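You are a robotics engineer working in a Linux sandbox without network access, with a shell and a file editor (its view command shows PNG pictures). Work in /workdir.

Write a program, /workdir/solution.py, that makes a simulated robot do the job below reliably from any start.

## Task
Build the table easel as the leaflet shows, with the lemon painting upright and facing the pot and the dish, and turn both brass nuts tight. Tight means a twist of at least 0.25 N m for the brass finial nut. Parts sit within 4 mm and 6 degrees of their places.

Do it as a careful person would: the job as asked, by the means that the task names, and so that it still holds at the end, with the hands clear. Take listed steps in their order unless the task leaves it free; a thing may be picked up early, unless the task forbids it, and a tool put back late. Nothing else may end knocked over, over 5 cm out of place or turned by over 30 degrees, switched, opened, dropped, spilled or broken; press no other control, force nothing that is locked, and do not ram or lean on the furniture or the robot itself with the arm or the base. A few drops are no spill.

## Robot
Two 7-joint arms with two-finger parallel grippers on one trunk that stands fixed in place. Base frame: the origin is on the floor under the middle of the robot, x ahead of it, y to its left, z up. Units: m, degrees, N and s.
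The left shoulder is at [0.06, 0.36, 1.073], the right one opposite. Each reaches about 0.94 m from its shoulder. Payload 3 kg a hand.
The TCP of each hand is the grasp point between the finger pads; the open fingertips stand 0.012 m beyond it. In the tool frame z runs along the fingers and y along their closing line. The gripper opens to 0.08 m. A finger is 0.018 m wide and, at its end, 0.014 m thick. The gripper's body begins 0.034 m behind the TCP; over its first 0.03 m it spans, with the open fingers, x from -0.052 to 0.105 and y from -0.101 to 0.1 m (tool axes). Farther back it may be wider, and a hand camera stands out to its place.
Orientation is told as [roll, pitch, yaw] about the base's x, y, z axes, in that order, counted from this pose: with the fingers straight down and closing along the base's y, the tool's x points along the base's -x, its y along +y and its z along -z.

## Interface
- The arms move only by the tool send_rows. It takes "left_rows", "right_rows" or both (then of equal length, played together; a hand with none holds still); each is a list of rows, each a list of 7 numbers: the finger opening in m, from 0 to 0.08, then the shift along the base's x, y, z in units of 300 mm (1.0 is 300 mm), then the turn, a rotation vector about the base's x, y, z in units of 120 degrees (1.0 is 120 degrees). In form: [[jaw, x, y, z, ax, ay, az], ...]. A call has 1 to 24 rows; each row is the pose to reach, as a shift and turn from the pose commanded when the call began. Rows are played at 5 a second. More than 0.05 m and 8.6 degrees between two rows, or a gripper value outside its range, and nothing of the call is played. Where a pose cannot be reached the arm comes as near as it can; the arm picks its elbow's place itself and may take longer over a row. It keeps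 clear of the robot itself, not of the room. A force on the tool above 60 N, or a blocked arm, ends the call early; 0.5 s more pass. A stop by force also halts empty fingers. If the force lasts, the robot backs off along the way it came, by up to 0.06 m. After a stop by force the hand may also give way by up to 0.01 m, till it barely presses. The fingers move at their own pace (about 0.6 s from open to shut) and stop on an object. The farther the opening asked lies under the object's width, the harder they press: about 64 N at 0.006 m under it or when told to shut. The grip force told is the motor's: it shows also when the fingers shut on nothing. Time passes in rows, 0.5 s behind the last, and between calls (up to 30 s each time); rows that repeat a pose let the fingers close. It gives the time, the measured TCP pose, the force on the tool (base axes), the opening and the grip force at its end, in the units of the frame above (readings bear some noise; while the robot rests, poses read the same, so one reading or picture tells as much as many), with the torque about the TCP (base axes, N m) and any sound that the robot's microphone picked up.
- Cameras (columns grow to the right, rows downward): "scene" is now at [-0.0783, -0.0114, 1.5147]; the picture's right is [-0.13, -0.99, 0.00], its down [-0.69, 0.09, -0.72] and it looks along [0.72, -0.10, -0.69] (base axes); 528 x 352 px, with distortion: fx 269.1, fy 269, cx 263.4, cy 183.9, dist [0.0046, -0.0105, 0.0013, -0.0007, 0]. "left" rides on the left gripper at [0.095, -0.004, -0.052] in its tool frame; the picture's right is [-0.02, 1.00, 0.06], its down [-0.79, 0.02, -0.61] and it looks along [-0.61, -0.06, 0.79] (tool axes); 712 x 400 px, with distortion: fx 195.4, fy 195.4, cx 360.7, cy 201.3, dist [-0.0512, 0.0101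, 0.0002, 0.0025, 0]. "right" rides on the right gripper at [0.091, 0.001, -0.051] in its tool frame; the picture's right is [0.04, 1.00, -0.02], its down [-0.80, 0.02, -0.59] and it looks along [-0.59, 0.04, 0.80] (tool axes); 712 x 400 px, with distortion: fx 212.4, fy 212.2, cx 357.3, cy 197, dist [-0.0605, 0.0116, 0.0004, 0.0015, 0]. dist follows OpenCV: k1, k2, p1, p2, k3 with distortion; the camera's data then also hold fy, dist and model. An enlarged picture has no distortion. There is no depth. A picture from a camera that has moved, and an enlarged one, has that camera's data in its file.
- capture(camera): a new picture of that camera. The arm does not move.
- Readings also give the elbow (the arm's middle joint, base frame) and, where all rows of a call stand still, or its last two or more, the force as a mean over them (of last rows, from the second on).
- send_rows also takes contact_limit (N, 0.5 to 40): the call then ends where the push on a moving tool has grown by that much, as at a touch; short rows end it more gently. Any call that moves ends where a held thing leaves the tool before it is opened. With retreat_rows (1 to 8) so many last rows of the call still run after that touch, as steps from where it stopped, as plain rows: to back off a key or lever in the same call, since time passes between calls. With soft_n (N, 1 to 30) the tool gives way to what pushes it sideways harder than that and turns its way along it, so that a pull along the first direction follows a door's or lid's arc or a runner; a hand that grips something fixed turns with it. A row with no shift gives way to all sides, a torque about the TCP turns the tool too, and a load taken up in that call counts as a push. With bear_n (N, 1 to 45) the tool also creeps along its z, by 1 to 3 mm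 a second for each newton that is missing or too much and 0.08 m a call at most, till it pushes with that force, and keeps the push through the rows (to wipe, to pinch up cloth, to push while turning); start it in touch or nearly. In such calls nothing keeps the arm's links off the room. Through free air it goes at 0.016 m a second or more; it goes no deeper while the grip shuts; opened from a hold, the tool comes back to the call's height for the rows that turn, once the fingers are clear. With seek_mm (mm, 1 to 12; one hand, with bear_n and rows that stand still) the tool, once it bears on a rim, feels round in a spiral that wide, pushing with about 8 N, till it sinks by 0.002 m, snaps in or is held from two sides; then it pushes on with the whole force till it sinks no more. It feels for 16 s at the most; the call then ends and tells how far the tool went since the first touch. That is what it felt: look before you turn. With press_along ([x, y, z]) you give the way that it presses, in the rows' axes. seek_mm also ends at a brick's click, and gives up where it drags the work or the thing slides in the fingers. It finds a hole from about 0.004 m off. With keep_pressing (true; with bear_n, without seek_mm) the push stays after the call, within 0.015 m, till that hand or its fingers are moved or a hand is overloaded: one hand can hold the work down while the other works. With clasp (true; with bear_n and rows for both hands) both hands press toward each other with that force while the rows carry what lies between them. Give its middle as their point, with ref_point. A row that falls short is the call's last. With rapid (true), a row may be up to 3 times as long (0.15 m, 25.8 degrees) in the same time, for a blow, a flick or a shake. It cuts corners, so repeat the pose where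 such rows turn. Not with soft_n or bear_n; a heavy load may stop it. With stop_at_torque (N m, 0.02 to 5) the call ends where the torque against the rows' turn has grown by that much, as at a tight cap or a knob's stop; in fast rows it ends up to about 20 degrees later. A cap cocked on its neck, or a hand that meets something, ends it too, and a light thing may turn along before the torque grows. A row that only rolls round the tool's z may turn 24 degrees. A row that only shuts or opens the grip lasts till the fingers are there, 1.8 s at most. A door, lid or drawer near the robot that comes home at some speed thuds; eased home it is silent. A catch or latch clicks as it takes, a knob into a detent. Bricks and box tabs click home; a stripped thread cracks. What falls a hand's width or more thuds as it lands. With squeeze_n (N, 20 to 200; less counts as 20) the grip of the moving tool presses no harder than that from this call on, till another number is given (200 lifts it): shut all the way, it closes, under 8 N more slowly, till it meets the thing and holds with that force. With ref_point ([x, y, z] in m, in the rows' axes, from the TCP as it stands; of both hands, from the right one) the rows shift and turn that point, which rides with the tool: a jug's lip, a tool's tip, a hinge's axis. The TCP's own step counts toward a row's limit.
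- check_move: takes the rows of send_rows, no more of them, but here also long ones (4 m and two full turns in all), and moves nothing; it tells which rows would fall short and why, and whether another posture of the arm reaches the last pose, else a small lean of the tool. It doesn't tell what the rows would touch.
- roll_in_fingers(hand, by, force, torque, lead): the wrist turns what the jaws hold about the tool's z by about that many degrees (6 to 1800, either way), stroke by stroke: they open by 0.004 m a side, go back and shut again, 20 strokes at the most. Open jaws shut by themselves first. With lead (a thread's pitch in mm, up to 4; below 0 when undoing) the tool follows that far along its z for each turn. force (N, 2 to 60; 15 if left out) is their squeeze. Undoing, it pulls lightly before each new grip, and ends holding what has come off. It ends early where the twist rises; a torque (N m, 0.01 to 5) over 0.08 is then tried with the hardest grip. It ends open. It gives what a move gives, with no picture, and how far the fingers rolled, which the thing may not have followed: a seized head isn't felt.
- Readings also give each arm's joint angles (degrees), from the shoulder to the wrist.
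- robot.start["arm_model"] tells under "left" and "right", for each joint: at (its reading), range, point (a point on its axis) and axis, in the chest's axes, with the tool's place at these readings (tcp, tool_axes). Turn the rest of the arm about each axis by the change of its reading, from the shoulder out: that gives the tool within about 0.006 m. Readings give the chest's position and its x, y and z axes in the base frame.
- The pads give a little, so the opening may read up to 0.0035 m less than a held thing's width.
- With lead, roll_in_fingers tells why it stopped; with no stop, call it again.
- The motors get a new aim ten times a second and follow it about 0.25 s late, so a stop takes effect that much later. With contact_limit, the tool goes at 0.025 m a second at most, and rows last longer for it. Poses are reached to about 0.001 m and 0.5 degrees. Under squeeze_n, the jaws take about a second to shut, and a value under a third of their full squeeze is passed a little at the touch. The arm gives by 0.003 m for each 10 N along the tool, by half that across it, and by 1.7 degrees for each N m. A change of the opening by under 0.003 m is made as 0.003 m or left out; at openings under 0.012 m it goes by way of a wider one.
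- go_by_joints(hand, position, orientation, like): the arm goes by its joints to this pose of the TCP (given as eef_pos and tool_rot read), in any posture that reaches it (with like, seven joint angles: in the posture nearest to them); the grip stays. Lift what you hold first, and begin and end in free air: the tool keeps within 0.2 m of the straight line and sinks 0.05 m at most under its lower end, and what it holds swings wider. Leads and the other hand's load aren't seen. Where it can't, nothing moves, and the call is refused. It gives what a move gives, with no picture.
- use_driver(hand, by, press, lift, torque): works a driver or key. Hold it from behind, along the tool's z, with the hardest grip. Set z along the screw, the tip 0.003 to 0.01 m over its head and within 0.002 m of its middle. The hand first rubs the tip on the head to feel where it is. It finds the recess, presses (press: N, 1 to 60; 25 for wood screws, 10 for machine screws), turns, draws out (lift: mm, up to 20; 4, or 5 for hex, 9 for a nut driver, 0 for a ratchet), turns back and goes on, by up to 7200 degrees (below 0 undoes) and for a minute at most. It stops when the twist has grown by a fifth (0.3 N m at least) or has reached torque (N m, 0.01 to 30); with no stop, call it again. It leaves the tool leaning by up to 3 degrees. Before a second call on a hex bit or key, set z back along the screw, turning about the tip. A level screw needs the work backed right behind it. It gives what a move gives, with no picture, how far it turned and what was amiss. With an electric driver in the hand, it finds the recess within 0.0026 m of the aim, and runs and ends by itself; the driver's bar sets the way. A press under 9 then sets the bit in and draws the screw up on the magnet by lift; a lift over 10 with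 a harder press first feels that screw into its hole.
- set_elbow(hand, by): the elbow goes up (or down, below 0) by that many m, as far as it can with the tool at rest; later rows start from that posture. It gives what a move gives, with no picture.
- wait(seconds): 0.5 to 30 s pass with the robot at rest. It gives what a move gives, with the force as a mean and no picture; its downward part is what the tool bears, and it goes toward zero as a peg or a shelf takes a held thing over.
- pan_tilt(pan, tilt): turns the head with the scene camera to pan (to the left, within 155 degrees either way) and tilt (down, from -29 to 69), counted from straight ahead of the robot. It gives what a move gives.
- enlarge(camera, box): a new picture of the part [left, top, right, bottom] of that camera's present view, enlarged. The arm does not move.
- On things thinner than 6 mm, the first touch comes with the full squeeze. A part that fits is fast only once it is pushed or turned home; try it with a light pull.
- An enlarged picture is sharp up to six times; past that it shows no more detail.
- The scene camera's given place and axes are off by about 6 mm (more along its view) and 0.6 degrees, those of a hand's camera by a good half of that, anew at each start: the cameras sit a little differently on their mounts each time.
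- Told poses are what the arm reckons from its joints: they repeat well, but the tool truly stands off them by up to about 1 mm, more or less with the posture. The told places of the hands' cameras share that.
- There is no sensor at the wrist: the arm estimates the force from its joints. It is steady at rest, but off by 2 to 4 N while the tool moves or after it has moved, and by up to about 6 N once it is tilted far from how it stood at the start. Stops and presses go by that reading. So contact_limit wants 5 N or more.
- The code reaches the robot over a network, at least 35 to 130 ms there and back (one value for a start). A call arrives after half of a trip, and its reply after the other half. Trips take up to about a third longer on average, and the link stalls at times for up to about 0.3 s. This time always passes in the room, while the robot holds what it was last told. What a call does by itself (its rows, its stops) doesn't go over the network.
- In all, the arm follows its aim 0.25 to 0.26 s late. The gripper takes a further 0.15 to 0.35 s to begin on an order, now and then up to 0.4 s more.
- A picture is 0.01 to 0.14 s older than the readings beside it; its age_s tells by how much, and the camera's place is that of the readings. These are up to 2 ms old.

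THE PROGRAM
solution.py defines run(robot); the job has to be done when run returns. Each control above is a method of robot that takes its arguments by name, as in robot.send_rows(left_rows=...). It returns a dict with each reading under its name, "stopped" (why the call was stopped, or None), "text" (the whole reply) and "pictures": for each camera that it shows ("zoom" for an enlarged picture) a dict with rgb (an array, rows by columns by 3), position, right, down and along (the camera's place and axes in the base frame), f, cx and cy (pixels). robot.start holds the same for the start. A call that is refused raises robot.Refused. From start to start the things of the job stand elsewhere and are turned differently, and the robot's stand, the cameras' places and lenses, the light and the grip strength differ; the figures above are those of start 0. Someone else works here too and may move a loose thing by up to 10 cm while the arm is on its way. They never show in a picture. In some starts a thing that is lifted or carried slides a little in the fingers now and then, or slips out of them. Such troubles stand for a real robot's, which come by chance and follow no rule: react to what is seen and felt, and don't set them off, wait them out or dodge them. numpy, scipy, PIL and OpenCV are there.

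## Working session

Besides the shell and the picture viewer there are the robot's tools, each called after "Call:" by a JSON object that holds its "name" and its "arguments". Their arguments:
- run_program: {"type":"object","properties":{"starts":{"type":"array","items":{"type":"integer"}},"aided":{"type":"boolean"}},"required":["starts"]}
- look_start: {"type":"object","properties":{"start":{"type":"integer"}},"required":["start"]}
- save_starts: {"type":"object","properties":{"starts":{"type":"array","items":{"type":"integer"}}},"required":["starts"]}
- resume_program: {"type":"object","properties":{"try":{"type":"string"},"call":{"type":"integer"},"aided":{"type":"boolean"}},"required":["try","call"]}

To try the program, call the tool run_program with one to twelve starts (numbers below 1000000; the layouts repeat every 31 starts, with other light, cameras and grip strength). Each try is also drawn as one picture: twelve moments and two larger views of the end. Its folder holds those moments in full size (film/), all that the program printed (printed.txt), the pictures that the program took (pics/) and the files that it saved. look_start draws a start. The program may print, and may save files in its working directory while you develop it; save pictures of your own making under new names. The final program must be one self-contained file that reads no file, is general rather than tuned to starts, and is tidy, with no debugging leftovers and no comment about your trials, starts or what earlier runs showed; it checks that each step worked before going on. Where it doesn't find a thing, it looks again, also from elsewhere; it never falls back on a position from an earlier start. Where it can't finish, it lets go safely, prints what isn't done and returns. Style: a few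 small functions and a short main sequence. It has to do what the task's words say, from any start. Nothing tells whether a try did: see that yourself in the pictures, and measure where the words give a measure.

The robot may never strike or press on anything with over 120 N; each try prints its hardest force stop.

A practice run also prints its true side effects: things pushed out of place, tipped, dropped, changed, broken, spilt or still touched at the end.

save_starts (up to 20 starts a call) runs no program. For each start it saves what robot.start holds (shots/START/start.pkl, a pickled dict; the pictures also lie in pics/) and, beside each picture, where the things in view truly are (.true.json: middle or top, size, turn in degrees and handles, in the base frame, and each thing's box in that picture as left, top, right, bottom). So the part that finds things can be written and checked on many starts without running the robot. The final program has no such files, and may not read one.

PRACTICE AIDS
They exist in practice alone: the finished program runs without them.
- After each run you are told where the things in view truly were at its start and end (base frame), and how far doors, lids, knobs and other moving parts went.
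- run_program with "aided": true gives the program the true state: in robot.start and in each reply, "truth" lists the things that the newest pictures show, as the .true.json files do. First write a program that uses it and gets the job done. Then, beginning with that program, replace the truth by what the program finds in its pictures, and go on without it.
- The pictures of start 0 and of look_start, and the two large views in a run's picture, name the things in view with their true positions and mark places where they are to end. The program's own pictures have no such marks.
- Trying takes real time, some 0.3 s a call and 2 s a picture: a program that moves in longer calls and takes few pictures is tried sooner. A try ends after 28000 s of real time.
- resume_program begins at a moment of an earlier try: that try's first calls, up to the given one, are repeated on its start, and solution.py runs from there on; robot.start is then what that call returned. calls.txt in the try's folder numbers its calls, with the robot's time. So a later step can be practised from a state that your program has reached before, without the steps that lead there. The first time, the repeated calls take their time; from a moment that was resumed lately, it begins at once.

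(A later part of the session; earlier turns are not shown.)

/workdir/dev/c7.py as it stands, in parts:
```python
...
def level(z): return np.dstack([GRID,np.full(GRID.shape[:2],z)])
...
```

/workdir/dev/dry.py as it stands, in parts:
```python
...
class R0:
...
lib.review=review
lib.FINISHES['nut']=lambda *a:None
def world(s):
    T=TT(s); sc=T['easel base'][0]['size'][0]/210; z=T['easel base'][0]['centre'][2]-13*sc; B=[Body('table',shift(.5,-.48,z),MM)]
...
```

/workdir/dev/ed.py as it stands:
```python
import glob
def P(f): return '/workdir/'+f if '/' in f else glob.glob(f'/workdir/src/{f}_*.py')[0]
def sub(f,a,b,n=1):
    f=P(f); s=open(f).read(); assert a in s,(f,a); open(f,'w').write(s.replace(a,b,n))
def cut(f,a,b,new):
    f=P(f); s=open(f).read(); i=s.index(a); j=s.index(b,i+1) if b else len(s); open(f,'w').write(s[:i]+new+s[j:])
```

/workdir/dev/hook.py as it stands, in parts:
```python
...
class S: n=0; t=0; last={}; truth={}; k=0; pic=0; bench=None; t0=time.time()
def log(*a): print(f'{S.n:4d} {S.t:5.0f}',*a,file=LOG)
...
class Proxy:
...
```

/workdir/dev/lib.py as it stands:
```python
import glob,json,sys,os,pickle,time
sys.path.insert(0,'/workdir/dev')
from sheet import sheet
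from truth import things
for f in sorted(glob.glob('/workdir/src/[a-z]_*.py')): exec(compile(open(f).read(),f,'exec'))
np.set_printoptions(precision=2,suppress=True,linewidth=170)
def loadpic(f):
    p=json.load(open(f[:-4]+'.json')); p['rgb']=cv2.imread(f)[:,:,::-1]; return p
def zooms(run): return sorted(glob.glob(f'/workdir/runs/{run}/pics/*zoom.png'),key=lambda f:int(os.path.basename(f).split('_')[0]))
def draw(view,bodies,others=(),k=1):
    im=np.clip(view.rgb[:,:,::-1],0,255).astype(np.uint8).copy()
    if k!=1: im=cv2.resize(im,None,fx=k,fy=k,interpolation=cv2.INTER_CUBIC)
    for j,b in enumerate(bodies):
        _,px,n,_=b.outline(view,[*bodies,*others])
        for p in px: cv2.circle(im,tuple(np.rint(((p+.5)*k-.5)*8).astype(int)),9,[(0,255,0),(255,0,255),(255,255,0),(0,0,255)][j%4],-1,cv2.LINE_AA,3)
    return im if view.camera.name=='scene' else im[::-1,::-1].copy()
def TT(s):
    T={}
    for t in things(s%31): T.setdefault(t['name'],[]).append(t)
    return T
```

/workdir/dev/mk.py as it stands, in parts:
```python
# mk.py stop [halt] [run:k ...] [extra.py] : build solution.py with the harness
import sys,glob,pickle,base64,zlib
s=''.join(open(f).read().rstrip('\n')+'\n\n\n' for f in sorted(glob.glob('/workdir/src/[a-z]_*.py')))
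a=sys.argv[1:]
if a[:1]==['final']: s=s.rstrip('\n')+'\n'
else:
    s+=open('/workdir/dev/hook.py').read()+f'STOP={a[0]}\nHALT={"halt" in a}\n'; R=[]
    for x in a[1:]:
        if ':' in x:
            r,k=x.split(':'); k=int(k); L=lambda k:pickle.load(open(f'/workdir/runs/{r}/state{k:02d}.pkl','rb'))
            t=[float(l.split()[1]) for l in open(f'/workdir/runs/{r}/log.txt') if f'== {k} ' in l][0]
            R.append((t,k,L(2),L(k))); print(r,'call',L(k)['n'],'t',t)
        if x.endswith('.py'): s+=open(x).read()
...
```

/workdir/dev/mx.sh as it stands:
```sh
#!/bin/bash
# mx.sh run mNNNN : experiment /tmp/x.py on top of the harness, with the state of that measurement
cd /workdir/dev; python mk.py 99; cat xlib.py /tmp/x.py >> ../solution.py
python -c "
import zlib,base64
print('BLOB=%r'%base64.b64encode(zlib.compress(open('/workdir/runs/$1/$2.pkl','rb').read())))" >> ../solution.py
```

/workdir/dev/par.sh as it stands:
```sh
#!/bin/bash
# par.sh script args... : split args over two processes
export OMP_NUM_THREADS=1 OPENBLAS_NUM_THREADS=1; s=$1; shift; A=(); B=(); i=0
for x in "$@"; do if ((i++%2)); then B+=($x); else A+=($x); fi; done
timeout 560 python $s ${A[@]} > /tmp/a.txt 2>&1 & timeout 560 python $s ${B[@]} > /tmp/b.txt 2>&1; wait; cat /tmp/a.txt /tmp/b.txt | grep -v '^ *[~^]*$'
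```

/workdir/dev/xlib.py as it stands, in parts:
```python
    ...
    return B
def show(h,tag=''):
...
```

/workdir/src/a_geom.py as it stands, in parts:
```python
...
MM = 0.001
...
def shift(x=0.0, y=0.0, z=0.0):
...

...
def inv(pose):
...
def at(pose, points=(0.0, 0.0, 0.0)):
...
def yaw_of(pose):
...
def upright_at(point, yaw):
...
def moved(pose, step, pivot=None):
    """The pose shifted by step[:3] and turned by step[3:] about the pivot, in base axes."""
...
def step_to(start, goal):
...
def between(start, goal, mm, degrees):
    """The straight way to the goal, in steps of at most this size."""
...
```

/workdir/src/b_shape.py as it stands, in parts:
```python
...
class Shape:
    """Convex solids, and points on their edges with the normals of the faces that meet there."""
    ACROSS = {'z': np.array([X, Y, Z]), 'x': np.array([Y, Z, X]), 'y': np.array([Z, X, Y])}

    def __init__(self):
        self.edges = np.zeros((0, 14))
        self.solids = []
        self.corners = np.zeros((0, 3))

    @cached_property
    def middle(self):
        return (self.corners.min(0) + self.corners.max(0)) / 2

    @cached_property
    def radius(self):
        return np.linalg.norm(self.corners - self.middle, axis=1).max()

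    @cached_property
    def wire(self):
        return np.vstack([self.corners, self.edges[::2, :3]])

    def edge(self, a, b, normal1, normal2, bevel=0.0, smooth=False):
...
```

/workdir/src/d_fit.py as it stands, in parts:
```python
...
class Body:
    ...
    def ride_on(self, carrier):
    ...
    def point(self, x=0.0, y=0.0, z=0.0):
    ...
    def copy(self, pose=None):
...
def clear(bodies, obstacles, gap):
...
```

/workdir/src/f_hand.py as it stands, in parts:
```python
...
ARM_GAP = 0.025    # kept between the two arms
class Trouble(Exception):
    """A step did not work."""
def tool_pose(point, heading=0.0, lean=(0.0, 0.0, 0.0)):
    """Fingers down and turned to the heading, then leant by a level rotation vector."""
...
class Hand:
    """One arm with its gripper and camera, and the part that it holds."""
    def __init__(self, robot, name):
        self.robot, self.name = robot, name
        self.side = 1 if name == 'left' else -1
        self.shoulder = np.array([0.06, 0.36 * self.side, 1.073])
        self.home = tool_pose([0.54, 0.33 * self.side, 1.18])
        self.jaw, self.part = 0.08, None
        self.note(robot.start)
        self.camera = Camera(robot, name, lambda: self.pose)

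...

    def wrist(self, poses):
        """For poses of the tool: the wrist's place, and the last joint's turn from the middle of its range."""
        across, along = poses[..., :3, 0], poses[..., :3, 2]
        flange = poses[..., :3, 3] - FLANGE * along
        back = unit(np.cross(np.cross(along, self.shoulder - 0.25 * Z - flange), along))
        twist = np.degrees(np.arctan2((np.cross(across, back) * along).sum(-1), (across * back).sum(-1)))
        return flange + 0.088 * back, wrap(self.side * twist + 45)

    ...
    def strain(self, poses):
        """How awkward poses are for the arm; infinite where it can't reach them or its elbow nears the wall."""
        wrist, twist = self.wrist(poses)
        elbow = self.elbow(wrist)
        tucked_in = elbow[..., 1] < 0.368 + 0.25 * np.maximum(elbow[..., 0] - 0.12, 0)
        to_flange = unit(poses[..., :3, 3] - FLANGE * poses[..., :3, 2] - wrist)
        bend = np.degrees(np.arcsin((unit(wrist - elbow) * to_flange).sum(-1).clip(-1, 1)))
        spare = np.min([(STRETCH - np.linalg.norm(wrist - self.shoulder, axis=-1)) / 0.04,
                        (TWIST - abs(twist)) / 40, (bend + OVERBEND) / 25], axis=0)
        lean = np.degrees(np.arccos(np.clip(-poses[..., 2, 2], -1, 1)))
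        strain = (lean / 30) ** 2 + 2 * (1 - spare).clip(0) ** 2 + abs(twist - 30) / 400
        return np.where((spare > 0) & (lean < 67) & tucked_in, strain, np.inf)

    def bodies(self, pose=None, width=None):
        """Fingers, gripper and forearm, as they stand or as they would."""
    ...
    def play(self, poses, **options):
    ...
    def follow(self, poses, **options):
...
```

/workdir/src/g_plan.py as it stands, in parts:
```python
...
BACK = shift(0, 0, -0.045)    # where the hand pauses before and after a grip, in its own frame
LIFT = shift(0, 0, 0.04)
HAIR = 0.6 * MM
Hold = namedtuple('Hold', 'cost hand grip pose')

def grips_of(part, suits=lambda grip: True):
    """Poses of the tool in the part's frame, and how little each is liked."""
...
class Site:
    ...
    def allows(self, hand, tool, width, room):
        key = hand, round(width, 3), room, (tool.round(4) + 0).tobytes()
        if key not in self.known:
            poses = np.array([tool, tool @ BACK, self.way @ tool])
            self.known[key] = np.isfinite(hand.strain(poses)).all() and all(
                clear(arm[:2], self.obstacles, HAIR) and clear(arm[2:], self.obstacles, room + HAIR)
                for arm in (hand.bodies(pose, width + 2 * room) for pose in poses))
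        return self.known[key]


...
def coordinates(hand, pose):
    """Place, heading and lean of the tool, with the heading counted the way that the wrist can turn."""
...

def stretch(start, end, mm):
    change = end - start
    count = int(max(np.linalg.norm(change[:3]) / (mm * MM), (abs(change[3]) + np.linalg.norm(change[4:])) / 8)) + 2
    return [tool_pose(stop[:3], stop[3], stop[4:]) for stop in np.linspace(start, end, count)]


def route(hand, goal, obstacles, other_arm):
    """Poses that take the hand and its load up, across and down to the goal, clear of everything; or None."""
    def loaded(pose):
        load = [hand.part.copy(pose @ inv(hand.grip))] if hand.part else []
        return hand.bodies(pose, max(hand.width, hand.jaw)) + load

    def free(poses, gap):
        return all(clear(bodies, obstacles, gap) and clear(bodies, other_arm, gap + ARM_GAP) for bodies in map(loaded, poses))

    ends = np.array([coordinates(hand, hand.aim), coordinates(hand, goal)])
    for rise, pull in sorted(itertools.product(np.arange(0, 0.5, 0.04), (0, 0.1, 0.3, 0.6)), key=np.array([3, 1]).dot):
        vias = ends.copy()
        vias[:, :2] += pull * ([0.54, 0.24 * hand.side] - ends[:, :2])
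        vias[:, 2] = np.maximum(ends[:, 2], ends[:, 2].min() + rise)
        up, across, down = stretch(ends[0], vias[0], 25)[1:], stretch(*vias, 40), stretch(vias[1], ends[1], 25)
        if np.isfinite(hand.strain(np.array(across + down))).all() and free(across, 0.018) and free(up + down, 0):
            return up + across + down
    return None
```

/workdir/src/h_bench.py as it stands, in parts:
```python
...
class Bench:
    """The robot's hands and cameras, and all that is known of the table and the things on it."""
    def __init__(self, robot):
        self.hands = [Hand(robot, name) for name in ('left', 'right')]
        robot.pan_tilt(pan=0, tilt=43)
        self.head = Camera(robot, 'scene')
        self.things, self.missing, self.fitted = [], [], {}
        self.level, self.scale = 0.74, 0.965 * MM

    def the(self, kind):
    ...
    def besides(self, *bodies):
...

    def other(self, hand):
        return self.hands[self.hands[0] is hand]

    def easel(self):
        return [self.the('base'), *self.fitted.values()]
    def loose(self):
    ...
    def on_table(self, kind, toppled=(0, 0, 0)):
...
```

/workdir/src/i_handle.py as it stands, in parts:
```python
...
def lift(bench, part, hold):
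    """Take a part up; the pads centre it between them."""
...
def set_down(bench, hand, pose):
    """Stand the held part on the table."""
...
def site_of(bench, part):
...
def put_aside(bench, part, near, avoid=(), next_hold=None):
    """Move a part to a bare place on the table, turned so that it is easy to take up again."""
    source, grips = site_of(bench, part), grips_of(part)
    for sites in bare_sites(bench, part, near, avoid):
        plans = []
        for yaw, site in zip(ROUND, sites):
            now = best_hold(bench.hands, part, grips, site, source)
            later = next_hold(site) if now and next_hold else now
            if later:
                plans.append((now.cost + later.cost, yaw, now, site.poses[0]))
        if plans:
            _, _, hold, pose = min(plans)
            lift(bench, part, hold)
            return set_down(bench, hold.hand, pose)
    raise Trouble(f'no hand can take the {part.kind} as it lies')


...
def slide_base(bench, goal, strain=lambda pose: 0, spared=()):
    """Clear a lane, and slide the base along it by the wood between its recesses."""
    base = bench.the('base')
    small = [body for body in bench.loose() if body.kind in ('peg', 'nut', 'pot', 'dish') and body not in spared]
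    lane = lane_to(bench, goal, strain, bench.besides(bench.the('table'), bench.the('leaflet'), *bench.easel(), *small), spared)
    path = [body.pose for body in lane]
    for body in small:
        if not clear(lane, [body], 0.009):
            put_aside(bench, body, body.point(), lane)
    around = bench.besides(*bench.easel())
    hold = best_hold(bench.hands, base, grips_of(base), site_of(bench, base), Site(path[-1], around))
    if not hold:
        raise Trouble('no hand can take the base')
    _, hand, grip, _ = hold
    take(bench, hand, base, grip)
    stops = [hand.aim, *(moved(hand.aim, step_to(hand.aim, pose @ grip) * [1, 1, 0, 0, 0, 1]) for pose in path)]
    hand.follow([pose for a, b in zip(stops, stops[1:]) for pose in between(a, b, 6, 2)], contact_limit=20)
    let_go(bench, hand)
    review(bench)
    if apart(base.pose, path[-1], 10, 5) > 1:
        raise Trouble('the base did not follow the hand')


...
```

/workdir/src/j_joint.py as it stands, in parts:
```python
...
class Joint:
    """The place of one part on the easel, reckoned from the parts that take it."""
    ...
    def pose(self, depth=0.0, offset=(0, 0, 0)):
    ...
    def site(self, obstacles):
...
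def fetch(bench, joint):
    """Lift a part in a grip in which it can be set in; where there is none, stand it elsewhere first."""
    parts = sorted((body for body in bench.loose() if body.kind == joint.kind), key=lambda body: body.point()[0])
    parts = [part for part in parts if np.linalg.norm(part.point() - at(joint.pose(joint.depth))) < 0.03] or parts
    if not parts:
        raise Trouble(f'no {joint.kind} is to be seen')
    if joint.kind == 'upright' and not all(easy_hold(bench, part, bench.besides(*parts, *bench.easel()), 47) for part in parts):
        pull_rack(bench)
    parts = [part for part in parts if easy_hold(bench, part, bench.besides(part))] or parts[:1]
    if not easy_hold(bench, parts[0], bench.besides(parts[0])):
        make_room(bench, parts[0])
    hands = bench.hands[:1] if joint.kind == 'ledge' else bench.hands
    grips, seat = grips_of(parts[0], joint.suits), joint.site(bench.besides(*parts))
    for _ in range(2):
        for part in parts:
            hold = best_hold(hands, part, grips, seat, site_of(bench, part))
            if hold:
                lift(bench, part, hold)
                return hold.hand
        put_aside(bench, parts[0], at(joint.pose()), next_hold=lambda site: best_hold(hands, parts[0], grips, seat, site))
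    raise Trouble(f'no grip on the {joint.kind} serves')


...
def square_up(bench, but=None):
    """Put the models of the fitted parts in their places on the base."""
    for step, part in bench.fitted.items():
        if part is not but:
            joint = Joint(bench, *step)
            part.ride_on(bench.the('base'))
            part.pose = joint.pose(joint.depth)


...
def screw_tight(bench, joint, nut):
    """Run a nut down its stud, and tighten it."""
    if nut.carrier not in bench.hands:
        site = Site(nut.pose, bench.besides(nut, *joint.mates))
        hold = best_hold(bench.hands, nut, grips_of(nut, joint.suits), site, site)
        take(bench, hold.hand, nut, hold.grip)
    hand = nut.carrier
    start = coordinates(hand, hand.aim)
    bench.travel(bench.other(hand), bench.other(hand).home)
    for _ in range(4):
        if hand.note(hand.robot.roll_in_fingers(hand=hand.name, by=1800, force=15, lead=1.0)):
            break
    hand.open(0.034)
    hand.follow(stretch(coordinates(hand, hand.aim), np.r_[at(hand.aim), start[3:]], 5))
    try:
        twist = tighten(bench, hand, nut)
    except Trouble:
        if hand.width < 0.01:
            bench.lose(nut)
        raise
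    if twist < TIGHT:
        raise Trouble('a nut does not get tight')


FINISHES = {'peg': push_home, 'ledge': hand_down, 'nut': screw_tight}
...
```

View /workdir/runs/034_start8/m0636.jpg

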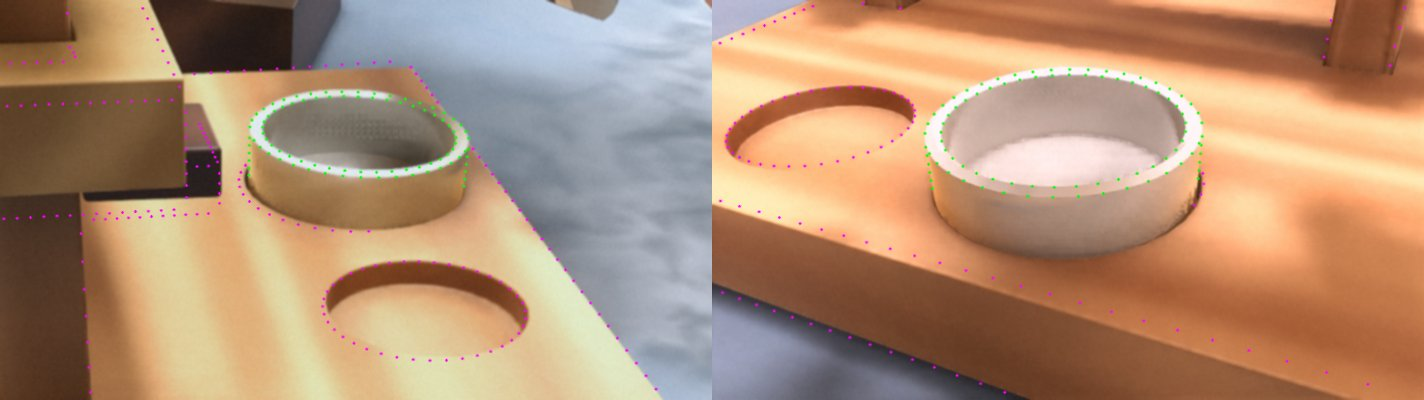

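```bash
cd /workdir/dev && python - <<'E'
from ed import *
sub('j','''    """Put the models of the fitted parts in their places on the base."""
    for step, part in bench.fitted.items():
        if part is not but:
            joint = Joint(bench, *step)
            part.ride_on(bench.the('base'))
''','''    """Put the model of the base on the table, and those of the fitted parts in their places on it."""
    base = bench.the('base')
    base.pose = upright_at([*base.point()[:2], bench.on_table('base').point()[2]], yaw_of(base.pose))
    for step, part in bench.fitted.items():
        if part is not but:
            joint = Joint(bench, *step)
            part.ride_on(base)
''')
E
cat > /tmp/x.py <<'E'
def run(robot):
    r=Proxy(robot); h=Hand(r,'left'); h.jaw=0
    def go(tag,goal,mm,deg,**k):
        a=h.play(between(h.aim,goal,mm,deg),**k); show(h,tag); log(S.last['left_tool_rot'],[l for l in S.last['text'].split('\n') if 'hardest' in l or 'stop' in l])
    p0=h.aim
    p1=moved(p0,np.array([.05,-.01,0,0,0,12]))
    go('free',p1,4,1)
    go('back20',p0,4,1,contact_limit=20)
    go('back',p0,4,1)
    go('fw40',p1,4,1,contact_limit=40)
    go('back',p0,4,1)
    go('fw20 slow',p1,1.5,1,contact_limit=20)
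    go('back',p0,4,1)
    U=shift(0,0,.0015)
    go('up',U@p0,4,1)
    go('fw20 up',U@p1,4,1,contact_limit=20)
    go('back20 up',U@p0,4,1,contact_limit=20)
    go('fw12 up',U@p1,4,1,contact_limit=12)
    go('back12 up',U@p0,4,1,contact_limit=12)
E
./mx.sh 034_start8 m0564; sed -n '560,572p' ../runs/034_start8/calls.txt
```

```text
560 1323.1 s send_rows
561 1323.1 s enlarge
562 1323.2 s enlarge
563 1327.5 s send_rows
564 1327.5 s enlarge
565 1329.2 s send_rows
566 1334.4 s send_rows
567 1336.0 s send_rows
568 1338.6 s send_rows
569 1340.1 s send_rows
570 1341.9 s send_rows
571 1345.9 s send_rows
572 1347.6 s send_rows
```

Call:
{"name": "resume_program", "arguments": {"try": "034_start8", "call": 567, "aided": true}}

```text
start 8: the program ran to its end; ended at 1367 s after 13 calls; force stops 0; side effects: easel base is still touched; picture: runs/035_start8/film.png
truly, at the start (base frame, m): easel base middle [0.744, -0.038, 0.759], turned -88.0 degrees; easel upright middle [0.75, -0.23, 0.859], turned 68.0 degrees; easel brace middle [0.697, -0.208, 0.79], turned -112.0 degrees; ledge peg middle [0.596, -0.292, 0.75], turned 33.0 degrees; easel upright middle [0.729, -0.281, 0.859], turned -21.0 degrees; easel brace middle [0.676, -0.259, 0.79], turned -112.0 degrees; ledge peg middle [0.566, -0.228, 0.75], turned -74.0 degrees; easel ledge middle [0.772, 0.132, 0.754], turned -9.0 degrees; lemon painting middle [0.618, 0.243, 0.793], turned 118.0 degrees; dark clamp bar middle [0.828, 0.204, 0.753], turned -7.0 degrees; easel head rail middle [0.837, 0.295, 0.752], turned -7.0 degrees; blue water pot middle [0.648, -0.351, 0.766], turned -1.0 degrees; white paint dish middle [0.882, -0.363, 0.755], turned 11.0 degrees; brass finial nut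 middle [0.549, -0.311, 0.752], turned -60.0 degrees; brass finial nut middle [0.558, -0.157, 0.752], turned -98.0 degrees; parts block middle [0.709, -0.243, 0.761], turned -112.0 degrees
truly, at the end (base frame, m): easel base middle [0.669, -0.039, 0.759], turned -103.0 degrees; easel upright middle [0.676, -0.118, 0.859], turned 75.0 degrees; easel brace middle [0.711, -0.126, 0.787], turned -103.0 degrees; ledge peg middle [0.671, -0.116, 0.823], turned -105.0 degrees; easel upright middle [0.711, 0.027, 0.859], turned 75.0 degrees; easel ledge middle [0.694, -0.045, 0.835], turned -103.0 degrees; lemon painting middle [0.694, -0.045, 0.876], turned -103.0 degrees; dark clamp bar middle [0.694, -0.045, 0.922], turned -103.0 degrees; easel head rail middle [0.694, -0.045, 0.952], turned -103.0 degrees; blue water pot middle [0.577, -0.368, 0.766], turned -1.0 degrees; white paint dish middle [0.882, -0.363, 0.755], turned 11.0 degrees; brass finial nut middle [0.676, -0.118, 0.965], turned 105.0 degrees; brass finial nut middle [0.711, 0.027, 0.965], turned 26.0 degrees; parts block middle [0.708, -0.243, 0.761], turned -112.0 degrees; slotted block middle [0.618, 0.243, 0.756], turned -62.0 degrees
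```

```bash
cd /workdir && cut -c1-260 runs/035_start8/log.txt
```

```text
   2  1339 free [659.7 -34.8 782.3] F [-7.5, -0.2, 0.3] T [-0.42, -0.17, -0.28] w 0.0155
   2  1339 [0.1, -4.3, -4.1] []
   3  1342 back20 [615.6 -23.2 782.2] F [7.5, -1.4, 0.4] T [0.28, 0.71, 0.2] w 0.0155
   3  1342 [-0.1, -5.0, -14.7] []
   4  1343 back [614.7 -22.9 782.2] F [7.8, -1.2, -0.1] T [0.07, 0.7, 0.39] w 0.0155
   4  1343 [0.1, -5.1, -14.8] []
   5  1346 fw40 [659.6 -35.4 782.2] F [-7.6, -1.1, 3.1] T [0.02, -0.01, -0.09] w 0.0155
   5  1346 [0.0, -4.2, -4.1] []
   6  1349 back [614.2 -22.9 782. ] F [8.8, -2.2, -0.6] T [0.58, 0.53, 0.24] w 0.0155
   6  1349 [0.1, -4.8, -15.0] []
   7  1353 fw20 slow [627.8 -27.2 782.2] F [3.2, -2.3, 0.0] T [-0.31, 0.11, -0.35] w 0.0155
   7  1353 [0.2, -4.3, -11.7] ["stopped in row 14 (left hand): the force on the tool changed by as much as was asked; the commanded pose now lies on the row's line, as far along as the tool got"]
   8  1354 back [613.5 -21.6 782.1] F [9.9, -1.9, 0.6] T [0.28, 0.88, 0.11] w 0.0155
   8  1354 [0.0, -4.9, -14.0] []
   9  1355 up [612.8 -21.6 782. ] F [5.4, 0.4, 0.1] T [-0.09, 0.12, 0.14] w 0.0155
   9  1355 [0.0, -4.9, -14.1] []
  10  1358 fw20 up [661.3 -32.  781.9] F [-3.1, -1.0, -0.9] T [-0.19, 0.2, -0.33] w 0.0155
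  10  1358 [0.2, -4.3, -2.8] []
  11  1361 back20 up [612.8 -21.9 782.3] F [4.5, -1.1, -2.9] T [0.34, 0.39, 0.26] w 0.0155
  11  1361 [-0.3, -4.6, -13.9] []
  12  1364 fw12 up [661.3 -32.2 781.9] F [-3.5, -0.3, -0.6] T [0.25, 0.43, 0.23] w 0.0155
  12  1364 [0.0, -4.4, -2.7] []
  13  1368 back12 up [612.5 -21.5 782.1] F [3.7, -0.1, -0.9] T [0.29, 0.21, 0.51] w 0.0155
  13  1368 [-0.1, -4.8, -13.7] []
```

```bash
cd /workdir/dev && python - <<'E'
from ed import *
sub('i','''    stops = [hand.aim, *(moved(hand.aim, step_to(hand.aim, pose @ grip) * [1, 1, 0, 0, 0, 1]) for pose in path)]
    hand.follow(''','''    level = [hand.aim, *(moved(hand.aim, step_to(hand.aim, pose @ grip) * [1, 1, 0, 0, 0, 1]) for pose in path)]
    stops = [level[0], *(UNWEIGHT @ pose for pose in level), level[-1]]
    hand.follow(''')
sub('g','''LIFT = shift(0, 0, 0.04)
''','''LIFT = shift(0, 0, 0.04)
UNWEIGHT = shift(0, 0, 0.002)
''')
sub('dev/dry.py',"lib.FINISHES['nut']=lambda *a:None","lib.FINISHES['nut']=lambda *a:None\nlib.entry_depth=lambda h,j:0")
E
./par.sh dry.py 5 7 14 16 19 29 | cut -c1-1200
```

```text
5 30s 701 Lpe25 Lba0 [0.60 0.07 -151] Rup5 Rup10 Rbr10 Rbr25 Lbr5 Rbr25 Lba0 [0.61 0.05 -103] Rpe30 Lup20 Rpe0 Lpe35 Rup10 Lle0 Rle52 Lpa0 Lcl0 Lra0 Rnu0 [(array([ 0.61, -0.11,  0.79, 70.  ,  0.  , -0.  ,  0.  ]), 0.07680121324922787, []), (array([ 0.61, -0.11,  0.82, 70.  ,  0.  , -0.  ,  0.  ]), 0.07680121324922787, []), (array([ 0.65,  0.12,  0.98, 47.  ,  0.  , -0.  ,  0.  ]), 0.2748885340962326, []), (array([ 0.65,  0.12,  1.03, 47.  ,  0.  , -0.  ,  0.  ]), 0.745162159626652, []), (array([ 0.65,  0.12,  1.08, 47.  ,  0.  , -0.  ,  0.  ]), 1.759748873548395, [])] FAIL fit ('nut', -1) the right hand has no clear way
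14 12s 289 Rpe0 Rpe0 Rnu0 Lba0 [0.59 -0.04 -135] Rup10 Rup20 Rbr5 Rbr25 Rbr5 [(array([  0.77,  -0.07,   0.84, 164.  ,   1.38,   4.81,  -0.  ]), 1.4283117824638767, []), (array([  0.77,  -0.07,   0.87, 164.  ,   1.38,   4.81,  -0.  ]), 1.4066024341174033, []), (array([ 0.7 ,  0.12,  0.82, -0.  , -0.  , -5.  ,  0.  ]), 1.5879504686955226, []), (array([ 0.7 ,  0.12,  0.87, -0.  , -0.  , -5.  ,  0.  ]), 1.4268138936405008, []), (array([ 0.7 ,  0.12,  0.92, -0.  , -0.  , -5.  ,  0.  ]), 1.558701551804729, [])] FAIL fit ('brace', 1) the right hand has no clear way
19 6s 212 Rpe0 Rnu0 Lnu0 Lba0 [0.62 -0.06 -143] Rup35 Rup35 Rbr35 [(array([  0.84,  -0.14,   0.82, -96.  ,  34.81,  -3.66,   0.  ]), 3.1898768625102347, []), (array([  0.84,  -0.14,   0.85, -96.  ,  34.81,  -3.66,   0.  ]), 3.2796897361541033, []), (array([  0.72,   0.12,   0.8 , 150.  , -17.5 , -30.31,   0.  ]), 2.9371828243801437, []), (array([  0.72,   0.12,   0.85, 150.  , -17.5 , -30.31,   0.  ]), 2.494860152139462, []), (array([  0.72,   0.12,   0.9 , 150.  , -17.5 , -30.31,   0.  ]), 2.3359575167855064, [])] FAIL fit ('brace', -1) the right hand has no clear way
7 7s 228 Rpe0 Rdi0 Rnu0 Lba5 [0.62 -0.06 -143] Rup10 Rup15 Rbr0 Rbr25 [(array([  0.57,   0.09,   0.8 ,  30.  ,  12.5 , -21.65,   0.  ]), 0.7647125869919317, []), (array([  0.57,   0.09,   0.82,  30.  ,  12.5 , -21.65,   0.  ]), 0.7641594565582892, []), (array([  0.72,  -0.07,   0.8 , 127.  ,  19.97,  15.05,  -0.  ]), 0.915147048395248, [('gripper', 'brace')]), (array([  0.72,  -0.07,   0.85, 127.  ,  19.97,  15.05,  -0.  ]), 0.9110334723697944, []), (array([  0.72,  -0.07,   0.9 , 127.  ,  19.97,  15.05,  -0.  ]), 0.9068706758196163, [])] FAIL fit ('brace', -1) the right hand has no clear way
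16 28s 318 Rpe0 Rdi0 Lba5 [0.62 -0.05 -143] Rup0 Rup0 Rbr5 Rbr25 Rbr10 Rbr20 Lba0 [0.64 -0.04 -103] FAIL fit ('peg', -1) no hand can take the peg as it lies
29 13s 329 Rnu0 Lba0 [0.61 0.02 -151] Lup20 Rup20 Rbr0 Rbr20 Rbr10 Rbr20 Lba0 [0.62 0.01 -111] Lpe30 [(array([  0.62,  -0.16,   0.8 ,  27.  ,  13.62, -26.73,   0.  ]), 1.2197864972274863, []), (array([  0.62,  -0.16,   0.83,  27.  ,  13.62, -26.73,   0.  ]), 1.2175253987592658, []), (array([  0.62,   0.09,   0.82, -21.  , -10.75, -28.01,   0.  ]), 1.4381333674559433, []), (array([  0.62,   0.09,   0.87, -21.  , -10.75, -28.01,   0.  ]), 1.1493544719569555, []), (array([  0.62,   0.09,   0.92, -21.  , -10.75, -28.01,   0.  ]), 1.0501475413455776, [])] FAIL fit ('peg', -1) the left hand has no clear way
```

```bash
cd /workdir/dev && cat > d2.py <<'E'
import dry
from dry import *
def tv(b,hand,goal,tr=Bench.travel):
    try: tr(b,hand,goal)
    except Trouble:
        obstacles=b.besides(hand.part); arm=b.other(hand).bodies()
        ends = np.array([coordinates(hand, hand.aim), coordinates(hand, goal)])
        for pull in (0,.1,.3,.6):
          L=[]
          for rise in np.arange(0,.44,.04):
            vias = ends.copy()
            vias[:, :2] += pull * ([0.54, 0.24 * hand.side] - ends[:, :2])
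            vias[:, 2] = np.maximum(ends[:, 2], ends[:, 2].min() + rise)
            r=set()
            for nm,leg,gap in zip('uad',(stretch(ends[0], vias[0], 25)[1:], stretch(*vias, 40), stretch(vias[1], ends[1], 25)),(0,.018,0)):
                if nm!='u' and not np.isfinite(hand.strain(np.array(leg))).all(): r.add(nm+'S')
                for p in leg:
                    bs=hand.bodies(p,max(hand.width,hand.jaw))+([hand.part.copy(p@inv(hand.grip))] if hand.part else [])
                    if not clear(bs,arm,gap+ARM_GAP): r.add(nm+'A')
                    r|={nm+o.kind[:2] for o in obstacles if not clear(bs,[o],gap)}
            L.append(','.join(sorted(r)))
          print(pull,' | '.join(L))
        raise
Bench.travel=tv
for s in map(int,sys.argv[1:]):
    dry.S=s; print(s)
    try: lib.run(R0(st))
    except StopIteration: pass
E
./par.sh d2.py 5 14 19 29 | cut -c1-330
```

```text
5
0 aA,acl,ale,apa,ape,ara,aup,dA | aA,acl,ale,apa,ara,aup,dA | aA,acl,apa,ara,aup,dA | aA,acl,ara,aup,dA | aA,ara,aup,dA | aA,dA | aA,dA | aA,dA | aA,aS,dA,dS | aA,aS,dA,dS | aA,aS,dA,dS
0.1 acl,ale,apa,ape,ara,aup,dA | acl,apa,ara,aup,dA | acl,apa,ara,aup,dA | acl,ara,aup,dA | ara,aup,dA | dA | dA | aA,dA | aA,dA | aA,dA | aA,aS,dA,dS
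0.3 acl,apa,ara,aup,dA | acl,ara,aup,dA | acl,ara,aup,dA | ara,aup,dA | ara,aup,dA | dA | dA | dA | dA | dA | dA
0.6 dA | dA | dA | dA | dA | dA | dA | dA | dA | dA | dA
19
0 abr,ara,aup | abr,aup | aup | aup | aA,aS | aA,aS,dA | aA,aS,dA | aA,aS,dA,dS | aA,aS,dA,dS | aA,aS,dA,dS | aA,aS,dA,dS
0.1 aba,abr,aup | abr,aup | aup | aup | aA,aS | aA,aS,dA | aA,aS,dA | aA,aS,dA | aA,aS,dA | aA,aS,dA | aA,aS,dA,dS
0.3 aba,apo,aup,dup | aup,dup | aup | aup | aS,aup | aS,aup | aS | aS | aS | aS | aS
0.6 aba,aup,dup | aup,dup | aup,dup | aup,dup | aS,aup | aS | aS | aS | aS | aS | aS
14
0 aup | aup | aup | aA,aup | aA,aS,dA,dS | aA,aS,dA,dS | aA,aS,dA,dS | aA,aS,dA,dS | aA,aS,dA,dS | aA,aS,dA,dS | aA,aS,dA,dS
0.1 abr,aup,dup | abr,aup,dup | aup,dup | aup,dup | aup,dup | aA | aA | aA,aS | aA,aS,dS | aA,aS,dS | aS,dS
0.3 aba,abr,aup,dup | abr,aup,dup | aup,dup | aup,dup | aup,dup | dup | dup | dup | dup | dup | aS,dup
0.6 aba,aup,dbr,dup | aup,dbr,dup | aup,dup | aup,dup | aup,dup | dup | dup | dup | dup | dup | dup
29
0 aba,abr,aup | abr,aup | aA,aup | aA,aup,uA | aA,aup,uA | aA,uA | aA,uA | aA,uA | aA,uA | aA,uA | aA,aS,uA
0.1 aba,abr,aup | abr,aup | aup | aA,aup | aA,aup,uA | aA,uA | aA,uA | aA,uA | aA,uA | aA,uA | aA,uA
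0.3 aba,abr,apa,aup,ubr,uup | aup,uup | aup,uup | aup,uup | aup,uup | uup | uup | aA | aA,uA | aA,uA | aA,uA
0.6 aba,apa,ubr,uup | apa,ubr,uup | ubr,uup | uup | uup | uup | uup | uup | uup | uup | aS,dS,uup
```

```bash
cd /workdir/dev && sed -i -E 's/(bench|self)\.other\((hand)\)/\2.other/g' ../src/*.py && sed -i -E 's/b\.other\((hand|h)\)/\1.other/g' dry.py d2.py && python - <<'E'
from ed import *
sub('h','''    def other(self, hand):
        return self.hands[self.hands[0] is hand]

''','')
sub('h','''        self.hands = [Hand(robot, name) for name in ('left', 'right')]
''','''        self.hands = left, right = [Hand(robot, name) for name in ('left', 'right')]
        left.other, right.other = right, left
''')
sub('f','''        self.jaw, self.part = 0.08, None
''','''        self.jaw, self.part, self.other = 0.08, None, None
''')
sub('f','''    def wrist(self, poses):''','''    @cached_property
    def at_home(self):
        return self.bodies(self.home, 0.08)

    def wrist(self, poses):''')
sub('f','''        strain = (lean / 30) ** 2 + 2 * (1 - spare).clip(0) ** 2 + abs(twist - 30) / 400
''','''        crossing = np.maximum(-self.side * wrist[..., 1] - 0.03, 0)
        strain = (lean / 30) ** 2 + 2 * (1 - spare).clip(0) ** 2 + abs(twist - 30) / 400 + (crossing / 0.1) ** 2
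''')
sub('g','''                clear(arm[:2], self.obstacles, HAIR) and clear(arm[2:], self.obstacles, room + HAIR)
''','''                clear(arm[:2], self.obstacles, HAIR) and clear(arm[2:], self.obstacles, room + HAIR)
                and clear(arm, hand.other.at_home, ARM_GAP + 2 * room)
''')
cut('g','''    ends = np.array([coordinates(hand, hand.aim)''',None,'''    ends = np.array([coordinates(hand, hand.aim), coordinates(hand, goal)])
    shapes = itertools.product(np.arange(0, 0.5, 0.04), (0, 0.1, 0.3, 0.6), (0.08, 0))
    for rise, pull, plumb in sorted(shapes, key=np.array([3, 1, 0]).dot):
        vias, overs = ends.copy(), ends.copy()
        vias[:, :2] += pull * ([0.54, 0.24 * hand.side] - ends[:, :2])
        vias[:, 2] = np.maximum(ends[:, 2], ends[:, 2].min() + rise)
        vias[:, 4:] *= 1 - pull
        overs[:, 2] = np.minimum(ends[:, 2] + plumb, vias[:, 2])
        up, across, down = stretch(25, ends[0], overs[0], vias[0]), stretch(40, *vias), stretch(25, vias[1], overs[1], ends[1])
        if np.isfinite(hand.strain(np.array([*across, *down, goal]))).all() and free(across, 0.018) and free(up + down, 0):
            return [*up, *across, *down, goal]
    return None
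''')
cut('g','def stretch','def route','''def stretch(mm, *stops):
    """Poses of the tool that lead from the first of these coordinates through the others."""
    poses = []
    for start, end in zip(stops, stops[1:]):
        change = end - start
        count = np.ceil(max(np.linalg.norm(change[:3]) / (mm * MM), (abs(change[3]) + np.linalg.norm(change[4:])) / 8))
        poses += [tool_pose(stop[:3], stop[3], stop[4:]) for stop in np.linspace(start, end, int(count) + 1)[1:]]
    return poses


''')
sub('j','stretch(coordinates(hand, hand.aim), np.r_[at(hand.aim), start[3:]], 5)','stretch(5, coordinates(hand, hand.aim), np.r_[at(hand.aim), start[3:]])')
cut('j','''    hands = bench.hands[:1] if joint.kind == 'ledge\'''','def post_observer','''    hands = bench.hands[:1] if joint.kind == 'ledge' else bench.hands
    grips = grips_of(parts[0], joint.suits)
    hold_at = {part: partial(best_hold, hands, part, grips, joint.site(bench.besides(part))) for part in parts}
    for _ in range(2):
        for part in parts:
            hold = hold_at[part](site_of(bench, part))
            if hold:
                lift(bench, part, hold)
                return hold.hand
        if not any(put_aside(bench, part, at(joint.pose()), next_hold=hold_at[part]) for part in parts):
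            break
    raise Trouble(f'no grip on the {joint.kind} serves')


''')
sub('i','''turned so that it is easy to take up again."""''','''turned so that it is easy to take up again; tell if that can be done."""''')
sub('i','''            return set_down(bench, hold.hand, pose)
    raise Trouble(f'no hand can take the {part.kind} as it lies')
''','''            set_down(bench, hold.hand, pose)
            return True
    return False


def clear_lane(bench, lane, parts):
    for part in parts:
        if not clear(lane, [part], 0.009) and not put_aside(bench, part, part.point(), lane):
            raise Trouble(f'the {part.kind} is in the way, and no hand can take it')
''')
sub('i','''    for body in small:
        if not clear(lane, [body], 0.009):
            put_aside(bench, body, body.point(), lane)
''','''    clear_lane(bench, lane, small)
''')
sub('i','''            lane = [rack.copy(pull @ rack.pose)]
            for body in bench.loose():
                if body not in (rack, *inside) and not clear(lane, [body], 0.006):
                    put_aside(bench, body, body.point(), lane)
''','''            clear_lane(bench, [rack.copy(pull @ rack.pose)], [body for body in bench.loose() if body not in (rack, *inside)])
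''')
E
./par.sh dry.py $(seq 0 30) | cut -c1-330
```

```text
0 26s 858 Rpe0 Rnu0 Lba10 [0.62 -0.06 -143] Rup15 Rup25 Rbr5 Rbr25 Rbr10 Rbr30 Lba0 [0.64 -0.02 -103] Lpe35 Rup10 Rpe0 Lpe40 Rup5 Lle10 Rle52 Lpa0 Lba5 Lcl15 Lra5 Rnu0 Rnu0 Rba5 [0.78 -0.08 -114] Rdi5 Rpo5
2 24s 822 Rpe0 Lba0 [0.62 -0.06 -143] Rup25 Rup25 Rbr5 Rbr20 Rbr10 Rbr30 Lba0 [0.64 -0.02 -103] Rpe35 Lup15 Rpe0 Rpe40 Lup5 Lle0 Rle52 Lpa0 Lcl15 Lra0 Rnu0 Rnu0 Lba10 [0.70 0.01 -89] Rdi5 Rpo5
4 26s 800 Rpe0 Rnu0 Lba0 [0.61 -0.04 -143] Rup0 Rup0 Rbr20 Rbr15 Rbr25 Lba0 [0.64 -0.02 -103] Rpe30 Lup15 Rpe0 Lpe35 Rup10 Lle10 Rle52 Lpa0 Lcl0 Lra0 Rnu0 Rnu0 Lba5 [0.77 -0.00 -79] Rdi5 Rpo5
6 37s 902 Lpe0 Rpe0 Rdi0 Lba0 [0.62 -0.06 -143] Rup20 Rup25 Rbr30 Rbr20 Rbr5 Rbr45 Lba0 [0.64 -0.02 -103] Rpe35 Lup10 Rpe0 Lpe35 Rup10 Lle5 Rle48 Lpa0 Lcl0 Lra0 Rnu0 Rnu10 Rnu0 Lba5 [0.78 0.08 -90] Rdi10 Rpo20
8 22s 791 Rnu0 Lba0 [0.62 -0.05 -143] Rup0 Rup0 Rbr20 Rbr25 Lba0 [0.64 -0.02 -103] Lpe35 Rup5 Rpe0 Lpe35 Rup10 Lba0 Lle0 Rle52 Lpa0 Lcl10 Lra10 Rnu0 Rnu0 Lba0 [0.74 -0.04 -88] Rdi20 Rpo0
10 39s 938 Rpe0 Rpe0 Rnu0 Lba0 [0.62 -0.06 -143] Rpo5 Rbr40 Rup30 Rup40 Rbr15 Rbr25 Lba0 Rbr25 Rbr25 Lba0 [0.64 -0.02 -103] Rpe0 Lpe35 Rup10 Rpe0 Lpe35 Rup15 Lle0 Rle52 Lpa0 Lcl5 Lra0 Rnu0 Rnu0 Lba5 [0.71 -0.01 -82] Rdi5 Rpo5
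12 37s 869 Rpe0 Rpe0 Rnu0 Rnu0 Lba5 [0.60 -0.04 -143] Rup10 Rup15 Rbr5 Rbr20 Rbr0 Rbr30 Rpe15 Lba0 [0.64 -0.02 -103] Rpe30 Lup15 Rpe30 Lup10 Lle0 Rle52 Lpa0 Lcl0 Lra0 Rnu0 Rnu0 Lba5 [0.81 0.09 -69] Rdi20 Rpo20
14 36s 915 Rpe0 Rpe0 Rnu0 Lba0 [0.59 -0.04 -135] Rup10 Rup20 Rbr5 Rbr15 Rbr5 Rbr45 Lba0 [0.64 -0.02 -103] Lpe35 Lpe30 Rup10 Rpe0 Rpe35 Lup0 Lle0 Rle52 Lpa0 Lcl0 Lra0 Rnu0 Rnu0 Lba5 [0.78 0.08 -101] Rdi10 Rpo35
16 55s 305 Rpe0 Rdi0 Lba5 [0.62 -0.05 -143] Rup0 Rup0 Rbr5 Rbr25 Rbr10 Rbr20 Lba0 [0.64 -0.04 -103] FAIL fit ('peg', -1) no grip on the peg serves
18 29s 859 Rpe5 Rnu0 Lba0 [0.62 -0.06 -143] Rup30 Rup25 Rbr15 Rbr20 Rbr15 Rbr30 Lba0 [0.64 -0.02 -103] Rpe30 Lup15 Rpe0 Lpe30 Rup20 Lle0 Rle52 Lpa0 Lcl0 Lra0 Rnu0 Rnu0 Lba5 [0.73 0.02 -79] Rdi5 Rpo5
20 30s 836 Rpe0 Lnu5 Lba0 [0.62 -0.05 -143] Rup20 Rup20 Rbr35 Rbr15 Rbr5 Rbr25 Lba0 [0.64 -0.02 -103] Rpe30 Lup15 Rpe35 Lup5 Lle0 Rle52 Lpa0 Lcl0 Lra0 Lnu0 Rnu0 Lba0 [0.77 0.06 -88] Rdi35 Rpo15
22 19s 764 Rpe0 Lba0 [0.62 -0.06 -143] Rup0 Rup0 Rbr20 Rbr0 Rbr30 Lba0 [0.64 -0.02 -103] Rpe30 Lup15 Lpe35 Rup10 Lle15 Rle48 Lpa0 Lcl5 Lra0 Rnu0 Rnu0 Lba5 [0.76 -0.01 -105] Rdi10 Rpo5
24 32s 937 Rpe5 Rdi5 Rnu0 Lba0 [0.62 -0.05 -143] Rup35 Rup30 Rbr15 Rbr30 Lpe0 Lba0 Rbr10 Rbr25 Lba0 [0.64 -0.02 -103] Rpe30 Lup15 Lpe10 Lpe30 Rup20 Lle0 Rle52 Lpa0 Lcl0 Lra10 Rnu0 Rnu5 Rnu0 Lba0 [0.77 0.06 -88] Rdi5 Rpo15
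26 55s 901 Rpe0 Rnu15 Rnu0 Lba0 [0.62 -0.06 -143] Rup5 Rup5 Rbr0 Rbr25 Rbr5 Rbr30 Lba0 [0.64 -0.00 -111] Rpe10 Rpe30 Lup15 Rpe0 Lpe30 Rup20 Lle5 Rle52 Lpa0 Lcl0 Lra0 Rnu0 Rnu0 Lba5 [0.77 0.06 -80] Rdi45 Rpo10
28 28s 881 Rpe0 Rpe15 Lba0 [0.62 -0.05 -143] Rup5 Rup5 Rbr0 Rbr25 Rbr0 Rbr30 Lba0 [0.64 -0.02 -103] Rpe0 Rpe35 Lup15 Rpe0 Lpe35 Rup15 Lle5 Rle52 Lpa0 Lcl5 Lra0 Rnu0 Rnu0 Rba10 [0.72 -0.01 -64] Rdi10 Rpo5
30 32s 798 Rpe0 Lba0 [0.62 -0.06 -143] Rup0 Rup10 Rbr10 Rbr20 Rbr10 Rbr30 Lba0 [0.64 -0.02 -103] Rpe30 Lup20 Rpe0 Rpe30 Lup10 Lle15 Rle48 Lpa0 Lcl5 Lra0 Rnu0 Rnu0 Lba5 [0.73 -0.04 -102] Rdi10 Rpo5
1 28s 872 Rpe0 Rnu0 Lba0 [0.62 -0.06 -143] Rup0 Rup5 Rbr10 Rbr20 Rbr0 Rbr30 Lnu0 Lba0 [0.64 -0.02 -103] Rpe30 Lup15 Rpe0 Lpe35 Rup10 Lle5 Rle52 Lpa0 Lcl25 Lra0 Lnu0 Rnu0 Lba5 [0.74 0.01 -101] Rdi25 Rpo5
3 27s 885 Lpe0 Rnu0 Rnu0 Lba0 [0.62 -0.06 -143] Rup30 Rup30 Rbr15 Rbr25 Lba0 Rbr10 Rbr30 Lba0 [0.64 -0.02 -103] Rpe40 Lup5 Lpe0 Lpe35 Rup15 Lle0 Rle52 Lpa5 Lcl0 Lra0 Rnu0 Rnu0 Lba10 [0.73 0.08 -75] Rdi10 Rpo5
5 38s 859 Rpe25 Lba0 [0.60 0.07 -151] Rup5 Rup10 Lbr5 Rbr25 Rbr0 Rbr25 Lba0 [0.61 0.05 -103] Rpe30 Lup20 Rpe0 Lpe35 Rup10 Lle0 Rle52 Lpa0 Lcl0 Lra0 Lnu5 Lnu0 Rnu0 Lba5 [0.67 0.11 -76] Rdi5 Rpo5
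7 36s 910 Rpe0 Rdi0 Rnu0 Lba5 [0.62 -0.06 -143] Rup10 Rup15 Rbr5 Rbr25 Rbr0 Rbr30 Lba0 [0.64 -0.02 -103] Lpe15 Lpe30 Rup10 Rpe10 Rpe30 Lup5 Lle0 Rle52 Lpa0 Lcl20 Lra0 Rnu0 Rnu0 Rba5 [0.76 -0.02 -72] Rdi5 Rpo5
9 23s 793 Rnu0 Lba5 [0.62 -0.06 -143] Rup0 Rup5 Rbr15 Rbr0 Rbr30 Rnu5 Lba0 [0.64 -0.02 -103] Lpe30 Rup10 Rpe0 Rpe30 Lup0 Lle15 Rle48 Lpa0 Lcl0 Lra0 Lnu0 Rnu0 Rba5 [0.74 -0.05 -71] Rdi25 Rpo5
11 34s 835 Rpe0 Rnu0 Lba0 [0.62 -0.05 -143] Rup15 Rup20 Rbr10 Rbr20 Rbr10 Rbr25 Lba0 [0.64 -0.02 -103] Lpe30 Rup10 Rpe30 Lup0 Lle0 Rle52 Lpa0 Lcl15 Lcl10 Lra5 Rnu0 Rnu0 Lba5 [0.72 -0.04 -87] Rdi5 Rpo5
13 25s 826 Rnu0 Lba10 [0.62 -0.05 -143] Rup20 Rup20 Rbr10 Rbr15 Rbr5 Rbr30 Lba0 [0.64 -0.02 -103] Rpe30 Lup15 Lpe35 Rup10 Lle10 Rle52 Lpa0 Lba5 Lcl5 Lra5 Rnu0 Rnu0 Rba5 [0.77 -0.08 -95] Rdi10 Rpo5
15 23s 759 Rpe0 Lba0 [0.62 -0.05 -143] Rup0 Rup0 Rbr20 Rbr25 Lba0 [0.64 -0.02 -103] Rpe30 Lup15 Rpe10 Rpe30 Lup0 Lle10 Rle48 Lpa0 Lcl5 Lra0 Rnu0 Rnu0 Lba5 [0.74 -0.06 -95] Rdi5 Rpo5
17 24s 824 Rpe0 Rnu0 Lba0 [0.62 -0.05 -143] Rup0 Rup5 Rbr15 Rbr0 Rbr30 Lba0 [0.64 -0.02 -103] Rpe30 Lup15 Rpe35 Lup0 Lba0 Lle5 Rle52 Lpa0 Lcl10 Lra0 Rnu0 Rnu0 Lba5 [0.77 -0.02 -106] Rdi5 Rpo5
19 27s 877 Rpe0 Rnu0 Lnu0 Lba0 [0.62 -0.06 -143] Rup35 Rup35 Rbr35 Rbr20 Lba0 Rbr20 Rbr20 Lba0 [0.64 -0.02 -103] Rpe30 Lup15 Rpe30 Lup10 Lle0 Rle52 Lpa0 Lcl0 Lra0 Rnu0 Rnu0 Lba5 [0.77 0.08 -67] Rdi5 Rpo10
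21 33s 872 Rnu0 Lba0 [0.62 -0.06 -143] Rup5 Rup10 Rbr0 Rbr25 Rbr0 Rbr30 Lba0 [0.64 -0.02 -103] Rpe0 Rpe40 Lup5 Rpe0 Lpe40 Rup5 Lba0 Lle0 Rle52 Lpa0 Lcl5 Lra0 Rnu0 Rnu0 Lba10 [0.69 -0.07 -98] Rdi5 Rpo5
23 33s 844 Rpe0 Rnu0 Lba0 [0.62 -0.06 -143] Rup15 Rup20 Rbr5 Rbr20 Rbr5 Rbr30 Lba0 [0.64 -0.02 -103] Rpe30 Lup15 Rpe0 Lpe35 Rup10 Lle0 Rle52 Lpa0 Lcl0 Lra0 Lnu0 Rnu0 Lba5 [0.74 0.03 -108] Rdi5 Rpo10
25 33s 880 Rpe0 Lba0 [0.62 -0.05 -143] Rbr35 Rup40 Rup35 Rbr10 Rbr20 Lba0 Rbr20 Rbr20 Lba0 [0.64 -0.02 -103] Rpe30 Lup15 Rpe0 Lpe30 Rup20 Lle20 Rle48 Lpa0 Lcl0 Lra5 Rnu0 Rnu0 Lba5 [0.74 -0.02 -111] Rdi5 Rpo5
27 29s 897 Rpe0 Rpe0 Rnu0 Lba0 [0.62 -0.05 -143] Rup35 Rup30 Rbr5 Rbr20 Rbr10 Rbr30 Lba0 [0.64 -0.02 -103] Rpe30 Lup15 Rpe0 Lpe35 Rup10 Lba0 Lle0 Rle52 Lpa0 Lcl0 Lra5 Lnu0 Rnu0 Lba5 [0.74 -0.05 -118] Rdi5 Rpo5
29 34s 854 Rnu0 Lba0 [0.61 0.02 -151] Lup20 Rup20 Rbr0 Rbr45 Rbr10 Rbr20 Lba0 [0.62 0.01 -111] Rpe30 Lup20 Rpe0 Rpe35 Lup10 Lle0 Rle52 Lpa0 Lcl0 Lra0 Rnu0 Rnu10 Rnu0 Lba5 [0.77 0.13 -80] Rdi20 Rpo20
```

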